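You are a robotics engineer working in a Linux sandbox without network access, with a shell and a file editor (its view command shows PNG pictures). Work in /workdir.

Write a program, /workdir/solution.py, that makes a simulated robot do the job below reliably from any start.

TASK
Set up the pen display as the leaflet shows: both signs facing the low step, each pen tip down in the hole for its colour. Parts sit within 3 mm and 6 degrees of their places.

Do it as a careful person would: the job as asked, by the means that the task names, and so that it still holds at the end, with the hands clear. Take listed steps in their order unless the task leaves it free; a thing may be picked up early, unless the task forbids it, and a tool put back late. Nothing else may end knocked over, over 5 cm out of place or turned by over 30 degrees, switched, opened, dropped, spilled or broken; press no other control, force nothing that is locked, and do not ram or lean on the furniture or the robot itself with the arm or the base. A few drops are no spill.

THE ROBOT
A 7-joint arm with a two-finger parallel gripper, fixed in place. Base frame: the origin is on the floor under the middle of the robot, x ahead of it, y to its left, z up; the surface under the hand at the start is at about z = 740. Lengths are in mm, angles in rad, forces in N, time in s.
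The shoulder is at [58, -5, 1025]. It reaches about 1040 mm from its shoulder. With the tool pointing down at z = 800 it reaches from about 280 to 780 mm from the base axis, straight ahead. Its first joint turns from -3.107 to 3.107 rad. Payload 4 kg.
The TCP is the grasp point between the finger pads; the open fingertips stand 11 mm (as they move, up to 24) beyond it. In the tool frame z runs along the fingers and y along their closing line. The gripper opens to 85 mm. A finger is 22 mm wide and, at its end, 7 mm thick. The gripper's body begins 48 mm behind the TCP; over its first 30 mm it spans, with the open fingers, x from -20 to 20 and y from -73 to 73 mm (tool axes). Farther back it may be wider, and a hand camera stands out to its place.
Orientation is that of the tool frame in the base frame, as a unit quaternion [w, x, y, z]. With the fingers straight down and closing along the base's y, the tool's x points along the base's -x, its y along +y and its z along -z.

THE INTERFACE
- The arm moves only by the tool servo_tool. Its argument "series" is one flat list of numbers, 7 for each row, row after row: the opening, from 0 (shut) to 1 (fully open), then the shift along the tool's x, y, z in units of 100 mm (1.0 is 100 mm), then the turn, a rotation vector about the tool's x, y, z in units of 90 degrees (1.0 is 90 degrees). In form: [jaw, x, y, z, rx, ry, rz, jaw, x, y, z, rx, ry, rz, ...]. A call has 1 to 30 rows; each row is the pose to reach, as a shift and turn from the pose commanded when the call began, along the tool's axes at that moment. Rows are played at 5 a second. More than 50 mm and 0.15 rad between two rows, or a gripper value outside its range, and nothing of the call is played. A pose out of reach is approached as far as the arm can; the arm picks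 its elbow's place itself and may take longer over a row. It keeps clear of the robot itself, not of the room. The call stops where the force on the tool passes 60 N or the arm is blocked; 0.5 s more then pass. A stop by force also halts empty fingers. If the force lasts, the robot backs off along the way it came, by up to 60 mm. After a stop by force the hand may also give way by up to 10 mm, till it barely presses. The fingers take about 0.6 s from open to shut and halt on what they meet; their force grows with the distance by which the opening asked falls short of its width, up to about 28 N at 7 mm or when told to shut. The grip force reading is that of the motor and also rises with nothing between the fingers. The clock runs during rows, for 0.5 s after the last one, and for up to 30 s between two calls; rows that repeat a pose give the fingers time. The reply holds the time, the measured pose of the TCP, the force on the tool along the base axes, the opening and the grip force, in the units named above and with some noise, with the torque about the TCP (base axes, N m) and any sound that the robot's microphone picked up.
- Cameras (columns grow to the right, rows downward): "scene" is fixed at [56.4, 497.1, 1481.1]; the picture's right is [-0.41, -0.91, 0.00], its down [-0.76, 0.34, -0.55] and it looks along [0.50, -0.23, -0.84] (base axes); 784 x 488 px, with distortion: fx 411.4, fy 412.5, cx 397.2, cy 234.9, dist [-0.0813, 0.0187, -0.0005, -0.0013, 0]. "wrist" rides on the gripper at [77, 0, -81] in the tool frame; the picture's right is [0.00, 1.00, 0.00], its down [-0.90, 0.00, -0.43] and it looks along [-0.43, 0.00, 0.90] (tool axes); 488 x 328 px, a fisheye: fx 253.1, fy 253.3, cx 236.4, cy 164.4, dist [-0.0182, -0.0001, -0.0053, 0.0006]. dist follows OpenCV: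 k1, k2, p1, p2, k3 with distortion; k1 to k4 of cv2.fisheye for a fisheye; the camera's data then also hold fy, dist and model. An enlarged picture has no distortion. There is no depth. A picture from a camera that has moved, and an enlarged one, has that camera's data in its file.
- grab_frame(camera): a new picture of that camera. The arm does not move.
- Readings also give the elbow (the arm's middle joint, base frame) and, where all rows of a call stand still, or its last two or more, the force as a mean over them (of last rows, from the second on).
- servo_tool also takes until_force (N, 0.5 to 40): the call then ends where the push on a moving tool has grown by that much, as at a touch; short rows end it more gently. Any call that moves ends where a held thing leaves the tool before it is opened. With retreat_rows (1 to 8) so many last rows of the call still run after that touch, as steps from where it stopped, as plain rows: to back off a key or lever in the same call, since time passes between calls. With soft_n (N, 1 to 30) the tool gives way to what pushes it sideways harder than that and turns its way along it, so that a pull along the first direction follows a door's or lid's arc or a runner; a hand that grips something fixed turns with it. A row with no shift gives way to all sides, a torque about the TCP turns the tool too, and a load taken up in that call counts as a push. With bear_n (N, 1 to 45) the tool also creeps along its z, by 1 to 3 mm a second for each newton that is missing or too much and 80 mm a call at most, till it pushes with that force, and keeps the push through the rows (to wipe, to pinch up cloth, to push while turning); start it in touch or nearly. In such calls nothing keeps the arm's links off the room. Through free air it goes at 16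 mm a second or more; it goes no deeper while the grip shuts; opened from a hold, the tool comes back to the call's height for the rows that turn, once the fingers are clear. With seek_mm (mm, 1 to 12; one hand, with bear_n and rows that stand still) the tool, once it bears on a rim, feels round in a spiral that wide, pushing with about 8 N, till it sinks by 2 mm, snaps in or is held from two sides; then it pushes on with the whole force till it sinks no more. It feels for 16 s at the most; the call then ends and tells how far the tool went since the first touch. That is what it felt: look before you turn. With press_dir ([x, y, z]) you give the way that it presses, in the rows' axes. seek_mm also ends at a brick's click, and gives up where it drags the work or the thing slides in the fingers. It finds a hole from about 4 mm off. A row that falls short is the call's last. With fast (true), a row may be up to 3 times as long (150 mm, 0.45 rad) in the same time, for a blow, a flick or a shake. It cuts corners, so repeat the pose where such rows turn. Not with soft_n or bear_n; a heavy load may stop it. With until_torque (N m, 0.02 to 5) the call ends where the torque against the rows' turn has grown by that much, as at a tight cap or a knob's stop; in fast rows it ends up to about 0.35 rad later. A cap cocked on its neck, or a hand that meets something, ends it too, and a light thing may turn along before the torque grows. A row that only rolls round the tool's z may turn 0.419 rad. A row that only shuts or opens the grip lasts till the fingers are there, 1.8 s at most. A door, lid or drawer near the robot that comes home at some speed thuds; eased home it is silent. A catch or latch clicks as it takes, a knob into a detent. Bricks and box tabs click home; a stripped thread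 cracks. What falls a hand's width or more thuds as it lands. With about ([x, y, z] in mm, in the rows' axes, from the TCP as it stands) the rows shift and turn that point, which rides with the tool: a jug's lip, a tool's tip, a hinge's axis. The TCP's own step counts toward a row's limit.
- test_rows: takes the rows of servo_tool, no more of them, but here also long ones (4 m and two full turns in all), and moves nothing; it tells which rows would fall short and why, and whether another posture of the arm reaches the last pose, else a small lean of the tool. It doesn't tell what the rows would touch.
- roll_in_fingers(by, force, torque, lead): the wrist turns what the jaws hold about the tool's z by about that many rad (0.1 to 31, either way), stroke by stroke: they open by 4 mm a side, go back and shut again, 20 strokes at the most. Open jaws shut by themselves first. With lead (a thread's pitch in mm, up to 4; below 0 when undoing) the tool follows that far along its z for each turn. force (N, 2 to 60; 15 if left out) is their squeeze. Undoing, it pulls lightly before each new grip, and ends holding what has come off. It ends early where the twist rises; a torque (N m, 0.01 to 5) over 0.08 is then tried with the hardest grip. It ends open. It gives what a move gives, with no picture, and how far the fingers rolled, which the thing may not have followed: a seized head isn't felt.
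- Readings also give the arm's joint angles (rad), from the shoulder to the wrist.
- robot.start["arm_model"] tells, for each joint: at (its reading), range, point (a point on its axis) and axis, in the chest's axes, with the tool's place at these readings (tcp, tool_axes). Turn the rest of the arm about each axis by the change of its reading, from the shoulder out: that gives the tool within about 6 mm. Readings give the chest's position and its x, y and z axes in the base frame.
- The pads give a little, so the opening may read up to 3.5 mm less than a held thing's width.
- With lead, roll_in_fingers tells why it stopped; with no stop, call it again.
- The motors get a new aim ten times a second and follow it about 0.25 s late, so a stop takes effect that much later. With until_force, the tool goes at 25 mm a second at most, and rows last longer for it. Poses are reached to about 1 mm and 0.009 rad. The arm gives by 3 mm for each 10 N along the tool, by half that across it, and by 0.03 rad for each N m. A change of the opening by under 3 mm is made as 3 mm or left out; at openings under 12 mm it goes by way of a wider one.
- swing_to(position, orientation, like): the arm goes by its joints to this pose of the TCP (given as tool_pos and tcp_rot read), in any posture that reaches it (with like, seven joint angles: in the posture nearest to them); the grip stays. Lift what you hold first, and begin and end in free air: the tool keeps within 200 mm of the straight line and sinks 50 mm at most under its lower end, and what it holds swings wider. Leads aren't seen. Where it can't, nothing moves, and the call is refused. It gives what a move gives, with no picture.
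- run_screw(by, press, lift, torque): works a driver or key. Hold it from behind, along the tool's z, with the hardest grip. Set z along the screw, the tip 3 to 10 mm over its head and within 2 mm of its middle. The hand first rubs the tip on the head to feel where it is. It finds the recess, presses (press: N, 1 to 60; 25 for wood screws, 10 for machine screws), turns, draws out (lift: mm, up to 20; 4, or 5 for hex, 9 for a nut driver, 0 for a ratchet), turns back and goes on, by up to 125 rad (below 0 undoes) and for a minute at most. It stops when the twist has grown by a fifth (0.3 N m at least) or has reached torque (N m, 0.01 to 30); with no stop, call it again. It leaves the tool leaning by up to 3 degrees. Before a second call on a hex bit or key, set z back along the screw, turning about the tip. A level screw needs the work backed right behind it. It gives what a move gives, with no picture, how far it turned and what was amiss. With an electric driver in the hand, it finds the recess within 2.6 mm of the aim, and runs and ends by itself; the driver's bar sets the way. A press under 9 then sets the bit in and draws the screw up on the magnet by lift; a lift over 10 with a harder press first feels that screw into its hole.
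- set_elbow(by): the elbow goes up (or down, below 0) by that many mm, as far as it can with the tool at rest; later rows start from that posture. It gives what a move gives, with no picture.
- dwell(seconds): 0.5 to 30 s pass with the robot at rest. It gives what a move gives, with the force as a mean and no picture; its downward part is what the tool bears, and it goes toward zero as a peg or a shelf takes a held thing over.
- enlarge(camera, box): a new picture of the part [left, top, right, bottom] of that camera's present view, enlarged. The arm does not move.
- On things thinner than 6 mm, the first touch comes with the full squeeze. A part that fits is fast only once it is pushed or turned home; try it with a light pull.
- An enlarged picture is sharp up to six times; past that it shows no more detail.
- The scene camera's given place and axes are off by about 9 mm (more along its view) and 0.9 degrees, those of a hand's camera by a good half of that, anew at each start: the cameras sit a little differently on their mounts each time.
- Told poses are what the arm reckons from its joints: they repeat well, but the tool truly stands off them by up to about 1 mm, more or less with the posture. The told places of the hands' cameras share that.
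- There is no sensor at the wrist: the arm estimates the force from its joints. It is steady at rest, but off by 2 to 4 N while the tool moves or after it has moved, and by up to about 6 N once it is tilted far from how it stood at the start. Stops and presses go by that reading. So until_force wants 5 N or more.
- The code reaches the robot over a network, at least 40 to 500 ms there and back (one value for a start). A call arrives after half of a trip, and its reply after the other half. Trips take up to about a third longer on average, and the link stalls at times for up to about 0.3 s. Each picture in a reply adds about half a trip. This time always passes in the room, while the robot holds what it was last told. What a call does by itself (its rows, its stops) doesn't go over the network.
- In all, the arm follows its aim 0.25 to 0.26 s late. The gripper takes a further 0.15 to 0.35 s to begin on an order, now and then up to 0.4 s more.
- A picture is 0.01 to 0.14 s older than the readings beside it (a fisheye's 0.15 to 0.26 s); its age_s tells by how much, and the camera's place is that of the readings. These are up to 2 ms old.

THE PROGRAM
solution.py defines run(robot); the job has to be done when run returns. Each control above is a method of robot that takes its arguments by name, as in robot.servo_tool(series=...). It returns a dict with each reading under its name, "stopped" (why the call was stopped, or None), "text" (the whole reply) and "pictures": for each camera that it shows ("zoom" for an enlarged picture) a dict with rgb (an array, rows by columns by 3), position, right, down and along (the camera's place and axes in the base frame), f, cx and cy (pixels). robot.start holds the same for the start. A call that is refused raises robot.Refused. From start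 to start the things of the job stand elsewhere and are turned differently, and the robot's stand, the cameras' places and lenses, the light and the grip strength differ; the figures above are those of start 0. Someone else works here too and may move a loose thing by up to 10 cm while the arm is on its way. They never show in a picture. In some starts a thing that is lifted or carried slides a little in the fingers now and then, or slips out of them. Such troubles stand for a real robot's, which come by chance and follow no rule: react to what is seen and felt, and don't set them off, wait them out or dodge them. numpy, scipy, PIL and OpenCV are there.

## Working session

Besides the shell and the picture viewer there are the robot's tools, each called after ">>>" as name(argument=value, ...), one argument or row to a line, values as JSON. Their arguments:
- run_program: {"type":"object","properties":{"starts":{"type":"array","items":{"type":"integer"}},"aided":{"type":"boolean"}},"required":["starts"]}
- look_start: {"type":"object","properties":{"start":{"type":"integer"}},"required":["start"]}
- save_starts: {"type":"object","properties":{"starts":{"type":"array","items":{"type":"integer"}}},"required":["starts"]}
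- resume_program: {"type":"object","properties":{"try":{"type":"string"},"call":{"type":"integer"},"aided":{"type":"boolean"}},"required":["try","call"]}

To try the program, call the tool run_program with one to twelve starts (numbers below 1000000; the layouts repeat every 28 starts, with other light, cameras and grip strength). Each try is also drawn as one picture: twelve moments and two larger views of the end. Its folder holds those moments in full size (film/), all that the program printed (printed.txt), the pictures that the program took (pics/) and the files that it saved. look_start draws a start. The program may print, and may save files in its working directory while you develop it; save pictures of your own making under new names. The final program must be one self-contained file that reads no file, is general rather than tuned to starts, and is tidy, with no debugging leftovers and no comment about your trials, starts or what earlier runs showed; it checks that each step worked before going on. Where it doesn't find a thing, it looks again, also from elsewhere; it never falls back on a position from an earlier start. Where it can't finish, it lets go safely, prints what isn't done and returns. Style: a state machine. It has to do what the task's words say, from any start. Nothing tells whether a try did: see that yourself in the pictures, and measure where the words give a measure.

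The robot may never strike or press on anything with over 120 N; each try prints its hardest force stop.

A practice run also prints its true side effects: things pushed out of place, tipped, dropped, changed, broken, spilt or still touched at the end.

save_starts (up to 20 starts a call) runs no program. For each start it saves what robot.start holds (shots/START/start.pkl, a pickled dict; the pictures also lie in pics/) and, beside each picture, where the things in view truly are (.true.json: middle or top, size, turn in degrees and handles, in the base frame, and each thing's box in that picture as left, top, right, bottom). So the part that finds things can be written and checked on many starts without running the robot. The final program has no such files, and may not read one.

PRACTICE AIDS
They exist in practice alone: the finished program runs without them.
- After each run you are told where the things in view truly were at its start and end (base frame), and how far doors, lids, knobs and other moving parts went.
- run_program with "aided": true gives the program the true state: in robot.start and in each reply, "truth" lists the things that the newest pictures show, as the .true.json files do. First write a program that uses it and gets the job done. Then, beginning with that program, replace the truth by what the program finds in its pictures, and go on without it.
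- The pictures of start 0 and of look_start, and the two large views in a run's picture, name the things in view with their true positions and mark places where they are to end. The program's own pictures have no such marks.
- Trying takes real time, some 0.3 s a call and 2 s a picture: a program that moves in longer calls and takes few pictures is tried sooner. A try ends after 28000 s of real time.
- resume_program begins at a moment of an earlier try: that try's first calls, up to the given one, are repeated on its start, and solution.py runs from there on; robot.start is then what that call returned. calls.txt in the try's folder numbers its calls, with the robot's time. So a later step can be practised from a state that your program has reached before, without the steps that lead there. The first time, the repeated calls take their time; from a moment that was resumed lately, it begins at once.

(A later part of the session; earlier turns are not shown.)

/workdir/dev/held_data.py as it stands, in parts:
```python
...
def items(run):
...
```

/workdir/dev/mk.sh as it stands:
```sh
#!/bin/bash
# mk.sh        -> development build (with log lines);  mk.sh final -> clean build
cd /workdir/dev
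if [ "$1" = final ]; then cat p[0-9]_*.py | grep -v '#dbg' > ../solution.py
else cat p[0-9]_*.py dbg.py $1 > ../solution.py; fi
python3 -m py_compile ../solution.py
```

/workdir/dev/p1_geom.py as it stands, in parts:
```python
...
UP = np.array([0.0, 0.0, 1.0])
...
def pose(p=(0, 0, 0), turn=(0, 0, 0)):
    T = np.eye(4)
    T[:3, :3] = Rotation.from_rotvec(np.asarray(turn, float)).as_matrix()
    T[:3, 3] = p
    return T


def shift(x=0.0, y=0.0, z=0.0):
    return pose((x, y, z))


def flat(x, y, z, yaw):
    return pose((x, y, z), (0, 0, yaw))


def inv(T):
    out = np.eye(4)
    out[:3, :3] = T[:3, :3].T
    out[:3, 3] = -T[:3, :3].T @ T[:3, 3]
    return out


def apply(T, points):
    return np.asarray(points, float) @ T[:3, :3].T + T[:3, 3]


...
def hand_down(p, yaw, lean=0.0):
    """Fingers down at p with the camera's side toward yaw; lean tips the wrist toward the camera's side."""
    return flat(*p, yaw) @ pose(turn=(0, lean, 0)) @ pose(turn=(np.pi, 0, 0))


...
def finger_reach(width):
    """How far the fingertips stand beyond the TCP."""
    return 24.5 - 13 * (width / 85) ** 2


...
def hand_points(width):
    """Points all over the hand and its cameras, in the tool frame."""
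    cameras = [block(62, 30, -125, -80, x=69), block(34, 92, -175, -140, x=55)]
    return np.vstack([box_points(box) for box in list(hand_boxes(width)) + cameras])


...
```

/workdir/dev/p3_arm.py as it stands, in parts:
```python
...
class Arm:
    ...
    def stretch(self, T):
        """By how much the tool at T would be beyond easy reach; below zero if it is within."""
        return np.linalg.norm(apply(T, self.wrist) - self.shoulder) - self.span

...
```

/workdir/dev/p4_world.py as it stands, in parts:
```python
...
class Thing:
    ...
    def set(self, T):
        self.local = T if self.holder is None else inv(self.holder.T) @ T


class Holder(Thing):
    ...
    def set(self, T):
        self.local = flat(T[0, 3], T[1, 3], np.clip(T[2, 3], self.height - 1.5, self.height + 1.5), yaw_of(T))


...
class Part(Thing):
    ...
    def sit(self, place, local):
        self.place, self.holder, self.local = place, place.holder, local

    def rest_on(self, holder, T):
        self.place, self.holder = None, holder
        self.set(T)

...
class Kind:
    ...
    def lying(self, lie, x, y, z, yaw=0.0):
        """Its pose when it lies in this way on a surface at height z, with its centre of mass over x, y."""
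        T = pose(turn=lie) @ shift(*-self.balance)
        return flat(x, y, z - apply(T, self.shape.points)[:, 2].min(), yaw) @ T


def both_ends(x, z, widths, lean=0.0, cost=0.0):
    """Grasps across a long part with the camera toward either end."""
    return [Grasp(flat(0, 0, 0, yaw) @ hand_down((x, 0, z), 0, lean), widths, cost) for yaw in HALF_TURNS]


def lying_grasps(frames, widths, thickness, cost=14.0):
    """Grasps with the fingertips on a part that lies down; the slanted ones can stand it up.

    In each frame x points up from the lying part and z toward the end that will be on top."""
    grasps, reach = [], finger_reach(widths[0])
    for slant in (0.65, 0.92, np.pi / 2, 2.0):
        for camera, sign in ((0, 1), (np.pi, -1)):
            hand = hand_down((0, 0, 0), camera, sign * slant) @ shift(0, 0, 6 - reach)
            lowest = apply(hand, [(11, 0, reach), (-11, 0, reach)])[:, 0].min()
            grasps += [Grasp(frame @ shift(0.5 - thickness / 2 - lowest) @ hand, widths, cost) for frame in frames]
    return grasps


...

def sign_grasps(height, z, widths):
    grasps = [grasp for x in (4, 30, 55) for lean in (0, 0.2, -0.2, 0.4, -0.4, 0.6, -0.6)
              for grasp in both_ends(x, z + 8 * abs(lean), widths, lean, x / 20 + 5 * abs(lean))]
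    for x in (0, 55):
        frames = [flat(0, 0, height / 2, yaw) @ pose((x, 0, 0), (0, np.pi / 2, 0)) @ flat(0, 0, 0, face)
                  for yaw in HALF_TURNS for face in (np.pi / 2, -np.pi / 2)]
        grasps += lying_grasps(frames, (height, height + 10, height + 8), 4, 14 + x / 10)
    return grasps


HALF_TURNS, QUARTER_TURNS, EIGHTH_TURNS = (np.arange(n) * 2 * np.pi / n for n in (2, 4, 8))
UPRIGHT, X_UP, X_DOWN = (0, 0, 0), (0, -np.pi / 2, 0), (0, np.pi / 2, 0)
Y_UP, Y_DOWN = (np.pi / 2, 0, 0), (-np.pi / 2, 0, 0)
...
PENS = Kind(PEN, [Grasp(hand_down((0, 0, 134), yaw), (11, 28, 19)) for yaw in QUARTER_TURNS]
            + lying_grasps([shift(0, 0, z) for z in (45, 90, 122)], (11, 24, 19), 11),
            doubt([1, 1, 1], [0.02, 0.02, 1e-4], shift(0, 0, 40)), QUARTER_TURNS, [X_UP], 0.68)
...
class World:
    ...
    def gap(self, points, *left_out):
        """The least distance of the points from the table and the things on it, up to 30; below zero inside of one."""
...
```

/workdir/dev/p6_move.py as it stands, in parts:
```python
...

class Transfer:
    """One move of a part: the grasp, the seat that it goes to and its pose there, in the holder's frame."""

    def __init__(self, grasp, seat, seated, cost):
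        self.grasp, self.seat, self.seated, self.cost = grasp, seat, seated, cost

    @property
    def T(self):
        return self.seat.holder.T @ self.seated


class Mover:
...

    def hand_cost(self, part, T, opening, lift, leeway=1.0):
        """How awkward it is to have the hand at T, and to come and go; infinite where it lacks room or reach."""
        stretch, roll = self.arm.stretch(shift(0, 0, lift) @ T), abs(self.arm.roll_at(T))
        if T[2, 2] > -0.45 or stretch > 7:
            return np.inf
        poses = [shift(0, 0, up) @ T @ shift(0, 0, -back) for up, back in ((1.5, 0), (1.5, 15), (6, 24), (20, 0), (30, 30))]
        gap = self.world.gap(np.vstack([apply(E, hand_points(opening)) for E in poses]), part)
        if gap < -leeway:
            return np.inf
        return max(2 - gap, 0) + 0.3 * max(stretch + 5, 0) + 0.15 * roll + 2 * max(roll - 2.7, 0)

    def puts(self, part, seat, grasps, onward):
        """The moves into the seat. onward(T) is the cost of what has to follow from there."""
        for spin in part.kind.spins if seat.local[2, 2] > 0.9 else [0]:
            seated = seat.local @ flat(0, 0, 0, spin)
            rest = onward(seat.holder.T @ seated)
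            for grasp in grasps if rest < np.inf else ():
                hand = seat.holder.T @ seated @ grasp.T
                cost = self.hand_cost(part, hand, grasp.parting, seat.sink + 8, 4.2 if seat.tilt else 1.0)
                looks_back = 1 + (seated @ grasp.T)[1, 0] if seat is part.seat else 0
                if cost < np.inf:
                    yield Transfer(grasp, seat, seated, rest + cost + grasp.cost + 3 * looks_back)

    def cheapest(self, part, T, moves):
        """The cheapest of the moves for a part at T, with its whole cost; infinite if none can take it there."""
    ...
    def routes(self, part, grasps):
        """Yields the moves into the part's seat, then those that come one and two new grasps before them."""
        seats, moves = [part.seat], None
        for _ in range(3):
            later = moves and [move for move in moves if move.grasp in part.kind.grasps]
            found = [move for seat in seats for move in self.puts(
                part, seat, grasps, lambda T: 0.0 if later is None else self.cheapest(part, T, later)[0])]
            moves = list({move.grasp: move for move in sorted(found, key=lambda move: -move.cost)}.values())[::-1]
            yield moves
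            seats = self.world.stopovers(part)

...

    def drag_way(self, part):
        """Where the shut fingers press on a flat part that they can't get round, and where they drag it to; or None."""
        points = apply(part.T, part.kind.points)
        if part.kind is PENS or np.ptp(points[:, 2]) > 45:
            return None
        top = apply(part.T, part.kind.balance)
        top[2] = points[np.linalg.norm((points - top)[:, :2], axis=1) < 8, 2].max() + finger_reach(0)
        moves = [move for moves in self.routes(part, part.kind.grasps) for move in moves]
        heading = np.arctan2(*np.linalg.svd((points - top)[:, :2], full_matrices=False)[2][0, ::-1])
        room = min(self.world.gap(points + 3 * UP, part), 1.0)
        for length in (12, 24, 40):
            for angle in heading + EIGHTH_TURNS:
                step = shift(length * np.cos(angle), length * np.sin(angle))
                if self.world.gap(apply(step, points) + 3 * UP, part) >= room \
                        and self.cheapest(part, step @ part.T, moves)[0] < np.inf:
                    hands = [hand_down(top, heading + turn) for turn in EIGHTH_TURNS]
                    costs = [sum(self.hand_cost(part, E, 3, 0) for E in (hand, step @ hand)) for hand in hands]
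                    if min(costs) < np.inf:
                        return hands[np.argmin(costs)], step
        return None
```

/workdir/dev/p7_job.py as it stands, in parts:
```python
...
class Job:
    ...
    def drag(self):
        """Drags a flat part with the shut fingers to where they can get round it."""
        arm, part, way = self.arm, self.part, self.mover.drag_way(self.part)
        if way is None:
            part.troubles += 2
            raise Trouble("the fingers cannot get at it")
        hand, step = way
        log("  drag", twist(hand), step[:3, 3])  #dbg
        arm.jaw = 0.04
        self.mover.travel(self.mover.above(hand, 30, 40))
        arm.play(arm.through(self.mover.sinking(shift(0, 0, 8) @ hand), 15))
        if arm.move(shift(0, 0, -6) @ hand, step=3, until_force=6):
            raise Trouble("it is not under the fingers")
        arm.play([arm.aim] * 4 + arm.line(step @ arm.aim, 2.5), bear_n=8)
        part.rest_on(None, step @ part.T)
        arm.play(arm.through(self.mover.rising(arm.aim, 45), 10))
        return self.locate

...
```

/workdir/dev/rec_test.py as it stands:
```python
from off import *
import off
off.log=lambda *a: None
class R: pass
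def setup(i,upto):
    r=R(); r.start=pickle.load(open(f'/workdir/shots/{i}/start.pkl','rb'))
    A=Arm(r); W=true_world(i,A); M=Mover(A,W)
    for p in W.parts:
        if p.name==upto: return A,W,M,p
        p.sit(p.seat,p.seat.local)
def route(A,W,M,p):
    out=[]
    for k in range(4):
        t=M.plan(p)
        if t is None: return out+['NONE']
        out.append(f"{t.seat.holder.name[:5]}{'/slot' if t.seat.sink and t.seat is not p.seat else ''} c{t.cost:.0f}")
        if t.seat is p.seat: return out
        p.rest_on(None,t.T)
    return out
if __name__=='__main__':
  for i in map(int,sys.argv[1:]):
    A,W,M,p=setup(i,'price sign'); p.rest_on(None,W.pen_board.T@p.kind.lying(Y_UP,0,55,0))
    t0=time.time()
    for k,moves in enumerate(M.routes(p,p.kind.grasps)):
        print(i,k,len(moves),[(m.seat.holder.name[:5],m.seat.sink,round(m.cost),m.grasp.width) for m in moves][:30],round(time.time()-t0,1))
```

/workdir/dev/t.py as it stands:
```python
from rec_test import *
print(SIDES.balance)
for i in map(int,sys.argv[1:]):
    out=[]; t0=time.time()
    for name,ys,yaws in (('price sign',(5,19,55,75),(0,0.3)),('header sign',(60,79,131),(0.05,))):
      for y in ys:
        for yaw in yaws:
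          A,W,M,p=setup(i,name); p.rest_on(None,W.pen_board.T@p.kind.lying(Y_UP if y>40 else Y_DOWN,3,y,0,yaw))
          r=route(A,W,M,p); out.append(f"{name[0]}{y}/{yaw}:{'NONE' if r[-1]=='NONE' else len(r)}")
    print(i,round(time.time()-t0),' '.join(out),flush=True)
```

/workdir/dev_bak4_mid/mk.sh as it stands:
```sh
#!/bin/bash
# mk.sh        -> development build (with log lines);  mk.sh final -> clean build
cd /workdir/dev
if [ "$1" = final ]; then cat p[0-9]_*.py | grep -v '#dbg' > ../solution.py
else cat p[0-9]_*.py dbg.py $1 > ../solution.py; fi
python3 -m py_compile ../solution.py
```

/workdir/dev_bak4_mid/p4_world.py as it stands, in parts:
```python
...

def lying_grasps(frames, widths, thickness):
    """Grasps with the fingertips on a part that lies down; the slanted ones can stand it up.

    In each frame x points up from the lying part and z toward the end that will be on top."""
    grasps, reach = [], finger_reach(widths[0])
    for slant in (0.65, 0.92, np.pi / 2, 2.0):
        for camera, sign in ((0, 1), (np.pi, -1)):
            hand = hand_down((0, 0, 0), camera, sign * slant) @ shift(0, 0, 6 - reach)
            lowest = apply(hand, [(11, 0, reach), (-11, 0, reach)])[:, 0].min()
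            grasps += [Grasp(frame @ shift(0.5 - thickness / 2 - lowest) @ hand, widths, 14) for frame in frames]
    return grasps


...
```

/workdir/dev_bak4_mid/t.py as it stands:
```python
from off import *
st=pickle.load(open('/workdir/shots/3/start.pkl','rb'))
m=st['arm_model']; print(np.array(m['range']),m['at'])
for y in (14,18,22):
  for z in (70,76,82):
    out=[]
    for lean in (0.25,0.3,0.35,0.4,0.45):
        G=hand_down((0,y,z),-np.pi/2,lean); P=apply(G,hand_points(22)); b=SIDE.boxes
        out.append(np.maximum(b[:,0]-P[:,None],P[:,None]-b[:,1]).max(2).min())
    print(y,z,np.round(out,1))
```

```bash
cd /workdir/dev; python3 - <<'EOF'
s=open('p6_move.py').read()
s=s.replace('''                hand = seat.holder.T @ seated @ grasp.T
                cost = self.hand_cost(part, hand, grasp.parting, seat.sink + 8, 4.2 if seat.tilt else 1.0)
''','''                hand = seat.holder.T @ shift(0, -60 * seat.tilt) @ seated @ grasp.T
                cost = self.hand_cost(part, hand, grasp.parting, seat.sink + 8)
''')
s=s.replace("def hand_cost(self, part, T, opening, lift, leeway=1.0):","def hand_cost(self, part, T, opening, lift):").replace("if gap < -leeway:","if gap < -1:")
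open('p6_move.py','w').write(s)
EOF
python3 t.py 22 23 1 13 0 17 & python3 plan_test.py 0 1 2 13 17 22 23 25 2>&1 | grep -v "Warn\|arccos"; wait
```

```text
[ 0.    21.679 53.472]
22 30 p5/0:NONE p5/0.3:NONE p19/0:NONE p19/0.3:NONE p55/0:3 p55/0.3:NONE p75/0:3 p75/0.3:3 h60/0.05:2 h79/0.05:2 h131/0.05:2
23 25 p5/0:NONE p5/0.3:NONE p19/0:NONE p19/0.3:NONE p55/0:3 p55/0.3:NONE p75/0:3 p75/0.3:NONE h60/0.05:2 h79/0.05:2 h131/0.05:2
1 27 p5/0:NONE p5/0.3:NONE p19/0:NONE p19/0.3:NONE p55/0:3 p55/0.3:NONE p75/0:3 p75/0.3:3 h60/0.05:3 h79/0.05:3 h131/0.05:3
0 12 []
1 11 ['left side base g[0.0, -22.0, 42.0] lean 0.00 c5.8', 'header sign pen board g[4.0, 0.0, 46.0] lean 0.60 c6.9']
2 13 ['right side base g[0.0, 16.0, 72.0] lean 0.52 c2.4']
13 11 ['header sign base g[4.0, 0.0, 44.0] lean 0.40 c5.3']
17 12 []
22 14 []
23 12 []
25 14 []
13 25 p5/0:NONE p5/0.3:NONE p19/0:NONE p19/0.3:NONE p55/0:3 p55/0.3:NONE p75/0:3 p75/0.3:3 h60/0.05:2 h79/0.05:2 h131/0.05:2
0 33 p5/0:NONE p5/0.3:3 p19/0:3 p19/0.3:3 p55/0:3 p55/0.3:NONE p75/0:3 p75/0.3:3 h60/0.05:2 h79/0.05:2 h131/0.05:2
17 29 p5/0:NONE p5/0.3:NONE p19/0:3 p19/0.3:NONE p55/0:3 p55/0.3:NONE p75/0:3 p75/0.3:NONE h60/0.05:2 h79/0.05:2 h131/0.05:2
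```

```bash
cd /workdir/dev; cat > t2.py <<'EOF'
from rec_test import *
for i in (22,23):
    A,W,M,p=setup(i,'price sign'); h=W.signs[1]; h.sit(h.seat,h.seat.local); p.rest_on(None,W.pen_board.T@p.kind.lying(Y_DOWN,3,19,0))
    lv=[{m.grasp:m for m in moves} for moves in M.routes(p,p.kind.grasps)]
    for g in p.kind.grasps[42:]:
        T=p.T@g.T
        if T[2,2]>-0.45: continue
        L=inv(W.pen_board.T)@T
        pts=np.vstack([apply(shift(0,0,up)@T@shift(0,0,-back),hand_points(42)) for up,back in ((1.5, 0), (1.5, 15), (6, 24), (20, 0), (30, 30))])
        gaps={t.name[:6]:round(float(W.gap(pts,*[o for o in W.holders+W.parts if o is not t])),1) for t in W.holders+W.parts if t is not p}
        if min(gaps.values())>-6: print(i,L[:3,3].round(),'z',L[:3,2].round(1),'cam',T[2,0].round(1),'st',A.stretch(shift(0,0,11)@T).round(),{k:v for k,v in gaps.items() if v<1},[g in l for l in lv])
EOF
python3 t2.py
```

```text
22 [ 3. 18. 23.] z [-0.  0. -1.] cam 0.0 st -129.0 {'gold p': -4.1} [False, False, False]
22 [ 3. 18. 23.] z [ 0.  0. -1.] cam 0.0 st -129.0 {'gold p': -4.1} [False, False, False]
22 [ 3. 18. 23.] z [-0.  0. -1.] cam -0.0 st -129.0 {'gold p': -4.1} [False, False, False]
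22 [ 3. 18. 23.] z [ 0.  0. -1.] cam -0.0 st -129.0 {'gold p': -4.1} [False, False, False]
22 [-4. 18. 26.] z [ 0.4  0.  -0.9] cam -0.4 st -195.0 {'pen bo': -5.6, 'red pe': -4.1, 'gold p': -2.8} [False, False, False]
22 [10. 18. 26.] z [-0.4  0.  -0.9] cam -0.4 st -48.0 {'pen bo': -5.6, 'pink p': -4.1} [False, False, False]
22 [-4. 18. 26.] z [ 0.4  0.  -0.9] cam 0.4 st -195.0 {'pen bo': -5.6, 'red pe': -4.1, 'gold p': -2.8} [False, False, False]
22 [10. 18. 26.] z [-0.4  0.  -0.9] cam 0.4 st -48.0 {'pen bo': -5.6, 'pink p': -4.1} [False, False, False]
22 [71. 18. 23.] z [-0.8  0.  -0.6] cam 0.8 st 85.0 {'pen bo': 0.7} [False, False, True]
22 [-65.  18.  23.] z [ 0.8  0.  -0.6] cam 0.8 st -231.0 {'pen bo': -1.5, 'right ': -2.9, 'low ra': -3.4} [False, False, True]
22 [71. 18. 23.] z [-0.8 -0.  -0.6] cam -0.8 st 85.0 {'pen bo': 0.7} [False, False, True]
22 [68. 18. 25.] z [-0.6  0.  -0.8] cam 0.6 st 35.0 {'pen bo': -0.0} [False, False, False]
22 [-62.  18.  25.] z [ 0.6  0.  -0.8] cam 0.6 st -228.0 {'pen bo': -2.8} [False, False, True]
22 [68. 18. 25.] z [-0.6  0.  -0.8] cam -0.6 st 35.0 {'pen bo': -0.0} [False, False, True]
22 [-62.  18.  25.] z [ 0.6  0.  -0.8] cam -0.6 st -228.0 {'pen bo': -2.8, 'right ': -2.9, 'low ra': -3.5} [False, False, True]
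22 [58. 18. 23.] z [-0.  0. -1.] cam 0.0 st -97.0 {'pink p': -4.1} [False, False, False]
22 [-52.  18.  23.] z [ 0.  0. -1.] cam 0.0 st -158.0 {'red pe': -4.1} [False, False, False]
22 [58. 18. 23.] z [-0.  0. -1.] cam -0.0 st -97.0 {'pink p': -4.1} [False, False, False]
22 [-52.  18.  23.] z [ 0.  0. -1.] cam -0.0 st -158.0 {'red pe': -4.1} [False, False, False]
22 [51. 18. 26.] z [ 0.4  0.  -0.9] cam -0.4 st -173.0 {'pen bo': -5.6, 'gold p': -4.1, 'pink p': 0.2} [False, False, False]
22 [-45.  18.  26.] z [-0.4  0.  -0.9] cam -0.4 st -84.0 {'pen bo': -5.6, 'gold p': -4.1} [False, False, False]
22 [51. 18. 26.] z [ 0.4  0.  -0.9] cam 0.4 st -173.0 {'pen bo': -5.6, 'gold p': -4.1, 'pink p': 0.2} [False, False, False]
22 [-45.  18.  26.] z [-0.4  0.  -0.9] cam 0.4 st -84.0 {'pen bo': -5.6, 'gold p': -4.1} [False, False, False]
23 [ 3. 18. 23.] z [-0.  0. -1.] cam 0.0 st -72.0 {'gold p': -4.1} [False, False, False]
23 [ 3. 18. 23.] z [ 0.  0. -1.] cam 0.0 st -72.0 {'gold p': -4.1} [False, False, False]
23 [ 3. 18. 23.] z [-0.  0. -1.] cam -0.0 st -72.0 {'gold p': -4.1} [False, False, False]
23 [ 3. 18. 23.] z [ 0.  0. -1.] cam -0.0 st -72.0 {'gold p': -4.1} [False, False, False]
23 [-4. 18. 26.] z [ 0.4  0.  -0.9] cam -0.4 st -115.0 {'pen bo': -5.6, 'red pe': -4.1, 'gold p': -2.8} [False, False, False]
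23 [10. 18. 26.] z [-0.4  0.  -0.9] cam -0.4 st -11.0 {'pen bo': -5.6, 'pink p': -4.1} [False, False, False]
23 [-4. 18. 26.] z [ 0.4  0.  -0.9] cam 0.4 st -115.0 {'pen bo': -5.6, 'red pe': -4.1, 'gold p': -2.8} [False, False, False]
23 [10. 18. 26.] z [-0.4  0.  -0.9] cam 0.4 st -11.0 {'pen bo': -5.6, 'pink p': -4.1} [False, False, False]
23 [71. 18. 23.] z [-0.8  0.  -0.6] cam 0.8 st 100.0 {'pen bo': 0.7} [False, False, False]
23 [-65.  18.  23.] z [ 0.8  0.  -0.6] cam 0.8 st -123.0 {'pen bo': -1.5, 'left s': -2.7, 'header': -2.0} [False, False, False]
23 [71. 18. 23.] z [-0.8 -0.  -0.6] cam -0.8 st 100.0 {'pen bo': 0.7} [False, False, False]
23 [68. 18. 25.] z [-0.6  0.  -0.8] cam 0.6 st 57.0 {'pen bo': -0.0} [False, False, False]
23 [-62.  18.  25.] z [ 0.6  0.  -0.8] cam 0.6 st -128.0 {'pen bo': -2.8, 'left s': -2.7, 'header': -1.9} [False, False, False]
23 [68. 18. 25.] z [-0.6 -0.  -0.8] cam -0.6 st 57.0 {'pen bo': -0.0} [False, False, False]
23 [-62.  18.  25.] z [ 0.6  0.  -0.8] cam -0.6 st -128.0 {'pen bo': -2.8, 'left s': -2.9, 'high r': -3.2, 'header': -1.9} [False, False, False]
23 [58. 18. 23.] z [-0.  0. -1.] cam 0.0 st -49.0 {'pink p': -4.1} [False, False, False]
23 [-52.  18.  23.] z [ 0.  0. -1.] cam 0.0 st -92.0 {'red pe': -4.1} [False, False, False]
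23 [58. 18. 23.] z [-0.  0. -1.] cam -0.0 st -49.0 {'pink p': -4.1} [False, False, False]
23 [-52.  18.  23.] z [ 0.  0. -1.] cam -0.0 st -92.0 {'red pe': -4.1} [False, False, False]
23 [51. 18. 26.] z [ 0.4  0.  -0.9] cam -0.4 st -102.0 {'pen bo': -5.6, 'gold p': -4.1, 'pink p': 0.2} [False, False, False]
23 [-45.  18.  26.] z [-0.4  0.  -0.9] cam -0.4 st -39.0 {'pen bo': -5.6, 'gold p': -4.1} [False, False, False]
23 [51. 18. 26.] z [ 0.4  0.  -0.9] cam 0.4 st -102.0 {'pen bo': -5.6, 'gold p': -4.1, 'pink p': 0.2} [False, False, False]
23 [-45.  18.  26.] z [-0.4  0.  -0.9] cam 0.4 st -39.0 {'pen bo': -5.6, 'gold p': -4.1} [False, False, False]
```

```bash
cd /workdir/dev; python3 - <<'EOF'
s=open('p4_world.py').read()
a=s.index("def sign_grasps"); b=s.index("HALF_TURNS, QUARTER_TURNS, EIGHTH_TURNS =")
s=s[:a]+'''def sign_grasps(height, z, widths):
    frames = [flat(0, 0, height / 2, yaw) @ pose(turn=(0, np.pi / 2, 0)) @ flat(0, 0, 0, face)
              for yaw in HALF_TURNS for face in (np.pi / 2, -np.pi / 2)]
    return ([grasp for x in (4, 30, 55) for lean in (0, 0.2, -0.2, 0.4, -0.4, 0.6, -0.6)
             for grasp in both_ends(x, z + 8 * abs(lean), widths, lean, x / 20 + 5 * abs(lean))]
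            + lying_grasps(frames, (height, height + 10, height + 8), 4))


'''+s[b:]
s=s.replace("def lying_grasps(frames, widths, thickness, cost=14.0):","def lying_grasps(frames, widths, thickness):").replace("@ hand, widths, cost) for frame in frames]","@ hand, widths, 14) for frame in frames]")
open('p4_world.py','w').write(s)
s=open('p6_move.py').read()
s=s.replace('''then those that come one and two new grasps before them."""
        seats, moves = [part.seat], None
        for _ in range(3):''','''then those that come one, two and three new grasps before them."""
        seats, moves = [part.seat], None
        for _ in range(4):''')
a=s.index("    def drag_way")
s=s[:a]+'''    def drag_way(self, part):
        """Where the fingertips press on a flat part that they can't get round, and the step to drag it by; or None.

        They press behind its middle, so that its leading edge doesn't dig in."""
        points, middle = apply(part.T, part.kind.points), apply(part.T, part.kind.balance)
        if part.kind is PENS or np.ptp(points[:, 2]) > 45:
            return None
        middle[2] = points[np.linalg.norm((points - middle)[:, :2], axis=1) < 12, 2].max()
        moves = [move for moves in self.routes(part, part.kind.grasps) for move in moves]
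        heading = np.arctan2(*np.linalg.svd((points - middle)[:, :2], full_matrices=False)[2][0, ::-1])
        room = min(self.world.gap(points + 3 * UP, part), 1.0)
        for length in (16, 30, 45, 60):
            for way in (np.array([np.cos(angle), np.sin(angle), 0]) for angle in heading + EIGHTH_TURNS[[2, 6, 0, 4, 1, 3, 5, 7]]):
                if all(self.world.gap(points + k * length * way + 3 * UP, part) >= room
                       and self.cheapest(part, shift(*k * length * way) @ part.T, moves)[0] < np.inf for k in (1, 0.7)):
                    hands = [hand_down(middle - 9 * way, heading + turn, lean)
                             @ shift(-11 * np.sign(lean), 0, -finger_reach(DRAG_OPENING))
                             for turn in QUARTER_TURNS[1::2] for lean in (0.15, -0.15, 0.4, -0.4)]
                    costs = [sum(self.hand_cost(part, shift(*k * length * way) @ hand, DRAG_OPENING, 0) for k in (0, 1))
                             for hand in hands]
                    if min(costs) < np.inf:
                        return hands[np.argmin(costs)], shift(*length * way)
        return None
'''
s=s.replace('''class Transfer:''','''DRAG_OPENING = 36


class Transfer:''')
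open('p6_move.py','w').write(s)
s=open('p7_job.py').read()
s=s.replace("        arm.jaw = 0.04\n","        arm.jaw = DRAG_OPENING / 85\n").replace("Drags a flat part with the shut fingers to where they can get round it.","Drags a flat part with the fingertips to where they can get round it.").replace("bear_n=8)","bear_n=6)")
open('p7_job.py','w').write(s)
EOF
cat > t.py <<'EOF'
from rec_test import *
for i in map(int,sys.argv[1:]):
    out=[]; t0=time.time()
    for name,ys,yaws in (('price sign',(-5,19,55,75),(0,0.3)),):
      for y in ys:
        for yaw in yaws:
          A,W,M,p=setup(i,name); h=W.signs[1]; h.sit(h.seat,h.seat.local); p.rest_on(None,W.pen_board.T@p.kind.lying(Y_UP if y>40 else Y_DOWN,3,y+30*yaw,0,yaw))
          r=route(A,W,M,p); d=''
          if r[-1]=='NONE':
              w=M.drag_way(p)
              if w: p.set(w[1]@p.T); r=route(A,W,M,p); d='d'+str((W.pen_board.T[:3,:3].T@w[1][:3,3])[:2].round().astype(int).tolist())
          out.append(f"{name[0]}{y}/{yaw}:{d}{'NONE' if r[-1]=='NONE' else len(r)}")
    print(i,round(time.time()-t0),' '.join(out),flush=True)
EOF
python3 t.py 22 23 1 & python3 t.py 13 0 17; wait; ./mk.sh
```

```text
13 34 p-5/0:NONE p-5/0.3:NONE p19/0:NONE p19/0.3:NONE p55/0:3 p55/0.3:3 p75/0:3 p75/0.3:3
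22 96 p-5/0:NONE p-5/0.3:NONE p19/0:d[0, 30]3 p19/0.3:4 p55/0:3 p55/0.3:3 p75/0:3 p75/0.3:3
0 88 p-5/0:NONE p-5/0.3:d[57, 18]3 p19/0:d[0, 30]3 p19/0.3:3 p55/0:3 p55/0.3:3 p75/0:3 p75/0.3:3
23 47 p-5/0:NONE p-5/0.3:NONE p19/0:NONE p19/0.3:NONE p55/0:3 p55/0.3:3 p75/0:3 p75/0.3:3
1 36 p-5/0:NONE p-5/0.3:NONE p19/0:NONE p19/0.3:NONE p55/0:4 p55/0.3:3 p75/0:4 p75/0.3:3
17 98 p-5/0:NONE p-5/0.3:d[57, 18]4 p19/0:d[0, 30]3 p19/0.3:3 p55/0:3 p55/0.3:4 p75/0:3 p75/0.3:3
```

>>> run_program(
  starts=[17,22,23,25,45,47,48,51],
  aided=true,
)

```text
start 17: the program ran to its end; ended at 708 s after 330 calls; force stops 0; side effects: none; picture: runs/025_start17/film.png
truly, at the start (base frame, mm): resin base middle [406.0, 406.0, 752.0], turned 142.0 degrees; stepped side middle [157.0, 691.0, 846.0], turned -70.0 degrees; stepped side middle [182.0, 620.0, 846.0], turned -70.0 degrees; riser block middle [194.0, 546.0, 777.0], turned -163.0 degrees; pen rail middle [27.0, 565.0, 770.0], turned -70.0 degrees; pen rail middle [81.0, 584.0, 770.0], turned -70.0 degrees; header sign middle [636.0, 240.0, 775.0], turned -45.0 degrees; price sign middle [590.0, 194.0, 766.0], turned -45.0 degrees; green click pen middle [533.0, 54.0, 830.0], turned -45.0 degrees; blue click pen middle [533.0, 138.0, 830.0], turned -45.0 degrees; purple click pen middle [449.0, 136.0, 830.0], turned -45.0 degrees; red click pen middle [576.0, 94.0, 830.0], turned -45.0 degrees; gold click pen middle [490.0, 181.0, 830.0], turned -45.0 degrees; pink click pen middle [490.0, 96.0, 830.0], turned -45.0 degrees; pen and sign board middle [562.0, 166.0, 769.0], turned -45.0 degrees
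truly, at the end (base frame, mm): resin base middle [406.0, 406.0, 752.0], turned 142.0 degrees; stepped side middle [346.0, 452.0, 852.0], turned 142.0 degrees; stepped side middle [464.0, 359.0, 852.0], turned 142.0 degrees; riser block middle [391.0, 388.0, 777.0], turned 142.0 degrees; pen rail middle [419.0, 423.0, 816.0], turned 142.0 degrees; pen rail middle [391.0, 387.0, 848.0], turned 142.0 degrees; header sign middle [371.0, 361.0, 953.0], turned 142.0 degrees; price sign middle [439.0, 448.0, 784.0], turned 142.0 degrees; green click pen middle [423.0, 361.0, 862.0], turned -38.0 degrees; blue click pen middle [389.0, 387.0, 862.0], turned -38.0 degrees; purple click pen middle [358.0, 411.0, 862.0], turned -38.0 degrees; red click pen middle [451.0, 396.0, 830.0], turned -38.0 degrees; gold click pen middle [419.0, 421.0, 830.0], turned -38.0 degrees; pink click pen middle [389.0, 447.0, 830.0], turned -38.0 degrees; pen display leaflet middle [548.0, 632.0, 873.0], turned -39.0 degrees
carry high rail: the fingers are empty
The pen display is set up.
VERDICT ok t 707

start 22: the program ran to its end; ended at 907 s after 382 calls; force stops 0; side effects: none; picture: runs/025_start22/film.png
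truly, at the start (base frame, mm): resin base middle [476.0, 323.0, 752.0], turned -31.0 degrees; stepped side middle [191.0, 563.0, 846.0], turned -41.0 degrees; stepped side middle [248.0, 513.0, 846.0], turned -41.0 degrees; riser block middle [303.0, 470.0, 777.0], turned 49.0 degrees; pen rail middle [140.0, 390.0, 770.0], turned -41.0 degrees; pen rail middle [177.0, 433.0, 770.0], turned -41.0 degrees; header sign middle [704.0, 157.0, 775.0], turned -47.0 degrees; price sign middle [657.0, 113.0, 766.0], turned -47.0 degrees; green click pen middle [595.0, -26.0, 830.0], turned -47.0 degrees; blue click pen middle [597.0, 59.0, 830.0], turned -47.0 degrees; purple click pen middle [514.0, 59.0, 830.0], turned -47.0 degrees; red click pen middle [639.0, 13.0, 830.0], turned -47.0 degrees; gold click pen middle [556.0, 103.0, 830.0], turned -47.0 degrees; pink click pen middle [553.0, 18.0, 830.0], turned -47.0 degrees; pen and sign board middle [628.0, 86.0, 769.0], turned -47.0 degrees
truly, at the end (base frame, mm): resin base middle [476.0, 323.0, 752.0], turned -31.0 degrees; stepped side middle [540.0, 286.0, 852.0], turned -31.0 degrees; stepped side middle [412.0, 363.0, 852.0], turned -31.0 degrees; riser block middle [488.0, 344.0, 777.0], turned -32.0 degrees; pen rail middle [465.0, 305.0, 816.0], turned 149.0 degrees; pen rail middle [488.0, 345.0, 848.0], turned 149.0 degrees; header sign middle [506.0, 372.0, 953.0], turned -31.0 degrees; price sign middle [448.0, 277.0, 784.0], turned -31.0 degrees; green click pen middle [456.0, 366.0, 862.0], turned -121.0 degrees; blue click pen middle [486.0, 344.0, 862.0], turned 149.0 degrees; purple click pen middle [564.0, 55.0, 764.0], turned -137.0 degrees; red click pen middle [431.0, 325.0, 830.0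], turned 149.0 degrees; gold click pen middle [465.0, 307.0, 830.0], turned 149.0 degrees; pink click pen middle [500.0, 285.0, 830.0], turned 149.0 degrees; pen display leaflet middle [612.0, 543.0, 873.0], turned -38.0 degrees; pen and sign board middle [628.0, 86.0, 769.0], turned -47.0 degrees
carry purple pen: the fingers are empty
drag purple pen: the fingers cannot get at it
approach purple pen: it is not where it was
drag purple pen: the fingers cannot get at it
Not done: purple pen
VERDICT ['purple pen 288.1mm 90deg', 'gold pen 2.8mm 2deg'] t 907

start 23: the program ran to its end; ended at 725 s after 291 calls; force stops 0; side effects: none; picture: runs/025_start23/film.png
truly, at the start (base frame, mm): resin base middle [432.0, 329.0, 752.0], turned -132.0 degrees; stepped side middle [238.0, 635.0, 846.0], turned -47.0 degrees; stepped side middle [289.0, 580.0, 846.0], turned -47.0 degrees; riser block middle [382.0, 514.0, 777.0], turned 143.0 degrees; pen rail middle [168.0, 469.0, 770.0], turned -47.0 degrees; pen rail middle [210.0, 507.0, 770.0], turned -47.0 degrees; header sign middle [740.0, 261.0, 775.0], turned -49.0 degrees; price sign middle [691.0, 218.0, 766.0], turned -49.0 degrees; green click pen middle [624.0, 81.0, 830.0], turned -49.0 degrees; blue click pen middle [630.0, 166.0, 830.0], turned -49.0 degrees; purple click pen middle [546.0, 169.0, 830.0], turned -49.0 degrees; red click pen middle [671.0, 118.0, 830.0], turned -49.0 degrees; gold click pen middle [590.0, 211.0, 830.0], turned -49.0 degrees; pink click pen middle [585.0, 126.0, 830.0], turned -49.0 degrees; pen and sign board middle [661.0, 192.0, 769.0], turned -49.0 degrees
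truly, at the end (base frame, mm): resin base middle [432.0, 329.0, 752.0], turned -132.0 degrees; stepped side middle [403.0, 595.0, 759.0], turned -137.0 degrees; stepped side middle [483.0, 384.0, 852.0], turned -132.0 degrees; riser block middle [382.0, 514.0, 777.0], turned 143.0 degrees; pen rail middle [168.0, 469.0, 770.0], turned -47.0 degrees; pen rail middle [210.0, 507.0, 770.0], turned -47.0 degrees; header sign middle [740.0, 261.0, 775.0], turned -49.0 degrees; price sign middle [691.0, 218.0, 766.0], turned -49.0 degrees; green click pen middle [624.0, 81.0, 830.0], turned -49.0 degrees; blue click pen middle [630.0, 166.0, 830.0], turned -49.0 degrees; purple click pen middle [546.0, 169.0, 830.0], turned -49.0 degrees; red click pen middle [671.0, 118.0, 830.0], turned -49.0 degrees; gold click pen middle [590.0, 211.0, 830.0], turned -49.0 degrees; pink click pen middle [585.0, 126.0, 830.0], turned -49.0 degrees; stand parts board middle [248.0, 542.0, 753.0], turned -47.0 degrees
search riser: the hand did not get there
search riser: the hand did not get there
carry right side: the fingers are empty
drag right side: the fingers cannot get at it
drag right side: the fingers cannot get at it
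search right side: it is nowhere to be seen
Not done: right side, riser, low rail, high rail, price sign, header sign, green pen, blue pen, purple pen, red pen, gold pen, pink pen
VERDICT ['right side 150.0mm 0deg', 'riser 212.3mm 0deg', 'low rail 266.6mm 0deg', 'high rail 318.2mm 0deg', 'price sign 333.7mm 0deg', 'header sign 321.5mm 0deg', 'green pen 301.5mm 1deg', 'blue pen 234.7mm 1deg', 'purple pen 171.3mm 1deg', 'red pen 342.3mm 1deg', 'gold pen 219.1mm 1deg', 'pink pen 272.2mm 1deg'] t 725

start 25: the program ran to its end; ended at 781 s after 362 calls; force stops 0; side effects: none; picture: runs/025_start25/film.png
truly, at the start (base frame, mm): resin base middle [358.0, 274.0, 752.0], turned 48.0 degrees; stepped side middle [203.0, 629.0, 846.0], turned -57.0 degrees; stepped side middle [244.0, 566.0, 846.0], turned -57.0 degrees; riser block middle [286.0, 510.0, 777.0], turned 33.0 degrees; pen rail middle [107.0, 476.0, 770.0], turned -57.0 degrees; pen rail middle [155.0, 508.0, 770.0], turned -57.0 degrees; header sign middle [700.0, 231.0, 775.0], turned -48.0 degrees; price sign middle [651.0, 188.0, 766.0], turned -48.0 degrees; green click pen middle [586.0, 50.0, 830.0], turned -48.0 degrees; blue click pen middle [591.0, 135.0, 830.0], turned -48.0 degrees; purple click pen middle [507.0, 137.0, 830.0], turned -48.0 degrees; red click pen middle [632.0, 88.0, 830.0], turned -48.0 degrees; gold click pen middle [551.0, 180.0, 830.0], turned -48.0 degrees; pink click pen middle [546.0, 95.0, 830.0], turned -48.0 degrees; pen and sign board middle [622.0, 161.0, 769.0], turned -48.0 degrees; pen display leaflet middle [670.0, 538.0, 873.0], turned -45.0 degrees
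truly, at the end (base frame, mm): resin base middle [358.0, 274.0, 752.0], turned 48.0 degrees; stepped side middle [408.0, 330.0, 852.0], turned 48.0 degrees; stepped side middle [307.0, 219.0, 852.0], turned 48.0 degrees; riser block middle [340.0, 291.0, 777.0], turned 48.0 degrees; pen rail middle [374.0, 260.0, 816.0], turned -132.0 degrees; pen rail middle [341.0, 290.0, 848.0], turned -132.0 degrees; header sign middle [316.0, 313.0, 953.0], turned 48.0 degrees; price sign middle [398.0, 238.0, 784.0], turned 48.0 degrees; green click pen middle [316.0, 261.0, 862.0], turned -132.0 degrees; blue click pen middle [343.0, 290.0, 862.0], turned -132.0 degrees; purple click pen middle [368.0, 318.0, 862.0], turned -133.0 degrees; red click pen middle [347.0, 232.0, 830.0], turned -133.0 degrees; gold click pen middle [374.0, 262.0, 830.0], turned -132.0 degrees; pink click pen middle [399.0, 289.0, 830.0], turned -132.0 degrees; pen and sign board middle [622.0, 161.0, 769.0], turned -48.0 degrees
carry header sign: the fingers are empty
The pen display is set up.
VERDICT ['gold pen 2.9mm 2deg'] t 780

start 45: the program ran to its end; ended at 1214 s after 484 calls; force stops 0; side effects: none; picture: runs/025_start45/film.png
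truly, at the start (base frame, mm): resin base middle [406.0, 406.0, 752.0], turned 142.0 degrees; stepped side middle [157.0, 691.0, 846.0], turned -70.0 degrees; stepped side middle [182.0, 620.0, 846.0], turned -70.0 degrees; riser block middle [194.0, 546.0, 777.0], turned -163.0 degrees; pen rail middle [27.0, 565.0, 770.0], turned -70.0 degrees; pen rail middle [81.0, 584.0, 770.0], turned -70.0 degrees; header sign middle [636.0, 240.0, 775.0], turned -45.0 degrees; price sign middle [590.0, 194.0, 766.0], turned -45.0 degrees; green click pen middle [533.0, 54.0, 830.0], turned -45.0 degrees; blue click pen middle [533.0, 138.0, 830.0], turned -45.0 degrees; purple click pen middle [449.0, 136.0, 830.0], turned -45.0 degrees; red click pen middle [576.0, 94.0, 830.0], turned -45.0 degrees; gold click pen middle [490.0, 181.0, 830.0], turned -45.0 degrees; pink click pen middle [490.0, 96.0, 830.0], turned -45.0 degrees; pen and sign board middle [562.0, 166.0, 769.0], turned -45.0 degrees
truly, at the end (base frame, mm): resin base middle [406.0, 406.0, 752.0], turned 142.0 degrees; stepped side middle [346.0, 452.0, 852.0], turned 142.0 degrees; stepped side middle [464.0, 360.0, 852.0], turned 142.0 degrees; riser block middle [390.0, 387.0, 777.0], turned 142.0 degrees; pen rail middle [419.0, 423.0, 816.0], turned 142.0 degrees; pen rail middle [391.0, 387.0, 848.0], turned 142.0 degrees; header sign middle [370.0, 362.0, 953.0], turned 142.0 degrees; price sign middle [439.0, 451.0, 790.0], turned 144.0 degrees; green click pen middle [421.0, 361.0, 862.0], turned -38.0 degrees; blue click pen middle [390.0, 386.0, 862.0], turned -37.0 degrees; purple click pen middle [359.0, 410.0, 862.0], turned -37.0 degrees; red click pen middle [450.0, 397.0, 830.0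], turned -38.0 degrees; gold click pen middle [419.0, 422.0, 830.0], turned -38.0 degrees; pink click pen middle [385.0, 447.0, 830.0], turned -38.0 degrees; pen display leaflet middle [548.0, 632.0, 873.0], turned -39.0 degrees
inspect price sign: it has left its place
drag price sign: the fingers cannot get at it
drag price sign: the fingers cannot get at it
drag price sign: the fingers cannot get at it
Not done: price sign
VERDICT ['price sign 6.3mm 5deg', 'green pen 3.0mm 1deg'] t 1213

start 47: the program ran to its end; ended at 706 s after 314 calls; force stops 0; side effects: none; picture: runs/025_start47/film.png
truly, at the start (base frame, mm): resin base middle [370.0, 368.0, 752.0], turned -53.0 degrees; stepped side middle [147.0, 635.0, 846.0], turned -43.0 degrees; stepped side middle [202.0, 583.0, 846.0], turned -43.0 degrees; riser block middle [255.0, 538.0, 777.0], turned 47.0 degrees; pen rail middle [89.0, 464.0, 770.0], turned -43.0 degrees; pen rail middle [128.0, 505.0, 770.0], turned -43.0 degrees; header sign middle [660.0, 238.0, 775.0], turned -51.0 degrees; price sign middle [609.0, 197.0, 766.0], turned -51.0 degrees; green click pen middle [537.0, 64.0, 830.0], turned -51.0 degrees; blue click pen middle [546.0, 148.0, 830.0], turned -51.0 degrees; purple click pen middle [462.0, 155.0, 830.0], turned -51.0 degrees; red click pen middle [584.0, 99.0, 830.0], turned -51.0 degrees; gold click pen middle [508.0, 195.0, 830.0], turned -51.0 degrees; pink click pen middle [499.0, 110.0, 830.0], turned -51.0 degrees; stand parts board middle [163.0, 542.0, 753.0], turned -43.0 degrees; pen display leaflet middle [628.0, 535.0, 873.0], turned -48.0 degrees
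truly, at the end (base frame, mm): resin base middle [370.0, 368.0, 752.0], turned -53.0 degrees; stepped side middle [415.0, 309.0, 852.0], turned -53.0 degrees; stepped side middle [325.0, 429.0, 852.0], turned -53.0 degrees; riser block middle [389.0, 383.0, 777.0], turned 127.0 degrees; pen rail middle [351.0, 355.0, 816.0], turned -53.0 degrees; pen rail middle [389.0, 382.0, 848.0], turned -53.0 degrees; header sign middle [415.0, 403.0, 953.0], turned -53.0 degrees; price sign middle [326.0, 336.0, 784.0], turned -53.0 degrees; green click pen middle [365.0, 416.0, 862.0], turned 127.0 degrees; blue click pen middle [391.0, 382.0, 862.0], turned 127.0 degrees; purple click pen middle [414.0, 351.0, 862.0], turned 127.0 degrees; red click pen middle [329.0, 387.0, 830.0], turned 127.0 degrees; gold click pen middle [352.0, 357.0, 830.0], turned 127.0 degrees; pink click pen middle [377.0, 323.0, 830.0], turned 127.0 degrees; pen display leaflet middle [628.0, 535.0, 873.0], turned -48.0 degrees; pen and sign board middle [578.0, 172.0, 769.0], turned -51.0 degrees
The pen display is set up.
VERDICT ok t 705

start 48: the program ran to its end; ended at 694 s after 311 calls; force stops 0; side effects: none; picture: runs/025_start48/film.png
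truly, at the start (base frame, mm): resin base middle [425.0, 399.0, 752.0], turned -139.0 degrees; stepped side middle [210.0, 689.0, 846.0], turned -27.0 degrees; stepped side middle [277.0, 655.0, 846.0], turned -27.0 degrees; riser block middle [341.0, 627.0, 777.0], turned 63.0 degrees; pen rail middle [203.0, 509.0, 770.0], turned -27.0 degrees; pen rail middle [229.0, 560.0, 770.0], turned -27.0 degrees; header sign middle [679.0, 324.0, 775.0], turned -41.0 degrees; price sign middle [636.0, 275.0, 766.0], turned -41.0 degrees; green click pen middle [588.0, 130.0, 830.0], turned -41.0 degrees; blue click pen middle [582.0, 215.0, 830.0], turned -41.0 degrees; purple click pen middle [499.0, 207.0, 830.0], turned -41.0 degrees; red click pen middle [629.0, 173.0, 830.0], turned -41.0 degrees; gold click pen middle [537.0, 255.0, 830.0], turned -41.0 degrees; pink click pen middle [543.0, 170.0, 830.0], turned -41.0 degrees; pen and sign board middle [610.0, 245.0, 769.0], turned -41.0 degrees; stand parts board middle [252.0, 605.0, 753.0], turned -27.0 degrees
truly, at the end (base frame, mm): resin base middle [425.0, 399.0, 752.0], turned -139.0 degrees; stepped side middle [369.0, 349.0, 852.0], turned -139.0 degrees; stepped side middle [482.0, 447.0, 852.0], turned -139.0 degrees; riser block middle [441.0, 381.0, 777.0], turned 41.0 degrees; pen rail middle [411.0, 415.0, 816.0], turned -139.0 degrees; pen rail middle [441.0, 381.0, 848.0], turned -139.0 degrees; header sign middle [463.0, 356.0, 953.0], turned -139.0 degrees; price sign middle [390.0, 440.0, 784.0], turned -139.0 degrees; green click pen middle [471.0, 405.0, 862.0], turned 41.0 degrees; blue click pen middle [439.0, 381.0, 862.0], turned 41.0 degrees; purple click pen middle [411.0,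 353.0, 862.0], turned 41.0 degrees; red click pen middle [442.0, 441.0, 830.0], turned 41.0 degrees; gold click pen middle [409.0, 415.0, 830.0], turned 41.0 degrees; pink click pen middle [379.0, 389.0, 830.0], turned 41.0 degrees; pen and sign board middle [610.0, 245.0, 769.0], turned -41.0 degrees; stand parts board middle [252.0, 605.0, 753.0], turned -27.0 degrees
The pen display is set up.
VERDICT ok t 693

start 51: the program ran to its end; ended at 676 s after 341 calls; force stops 0; side effects: none; picture: runs/025_start51/film.png
truly, at the start (base frame, mm): resin base middle [432.0, 329.0, 752.0], turned -132.0 degrees; stepped side middle [238.0, 635.0, 846.0], turned -47.0 degrees; stepped side middle [289.0, 580.0, 846.0], turned -47.0 degrees; riser block middle [382.0, 514.0, 777.0], turned 143.0 degrees; pen rail middle [168.0, 469.0, 770.0], turned -47.0 degrees; pen rail middle [210.0, 507.0, 770.0], turned -47.0 degrees; header sign middle [740.0, 261.0, 775.0], turned -49.0 degrees; price sign middle [691.0, 218.0, 766.0], turned -49.0 degrees; green click pen middle [624.0, 81.0, 830.0], turned -49.0 degrees; blue click pen middle [630.0, 166.0, 830.0], turned -49.0 degrees; purple click pen middle [546.0, 169.0, 830.0], turned -49.0 degrees; red click pen middle [671.0, 118.0, 830.0], turned -49.0 degrees; gold click pen middle [590.0, 211.0, 830.0], turned -49.0 degrees; pink click pen middle [585.0, 126.0, 830.0], turned -49.0 degrees; pen and sign board middle [661.0, 192.0, 769.0], turned -49.0 degrees; pen display leaflet middle [702.0, 578.0, 873.0], turned -53.0 degrees
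truly, at the end (base frame, mm): resin base middle [432.0, 329.0, 752.0], turned -132.0 degrees; stepped side middle [382.0, 273.0, 852.0], turned -132.0 degrees; stepped side middle [483.0, 384.0, 852.0], turned -132.0 degrees; riser block middle [450.0, 313.0, 777.0], turned 48.0 degrees; pen rail middle [416.0, 344.0, 816.0], turned -132.0 degrees; pen rail middle [450.0, 313.0, 848.0], turned -132.0 degrees; header sign middle [474.0, 290.0, 953.0], turned -132.0 degrees; price sign middle [392.0, 366.0, 784.0], turned -132.0 degrees; green click pen middle [479.0, 343.0, 862.0], turned 47.0 degrees; blue click pen middle [451.0, 313.0, 862.0], turned 47.0 degrees; purple click pen middle [423.0, 282.0, 862.0], turned 47.0 degrees; red click pen middle [445.0, 373.0, 830.0], turned 47.0 degrees; gold click pen middle [414.0, 344.0, 830.0], turned 48.0 degrees; pink click pen middle [390.0, 313.0, 830.0], turned 47.0 degrees; pen and sign board middle [661.0, 191.0, 769.0], turned -49.0 degrees; stand parts board middle [248.0, 542.0, 753.0], turned -47.0 degrees
search riser: the hand did not get there
The pen display is set up.
VERDICT ok t 675
```

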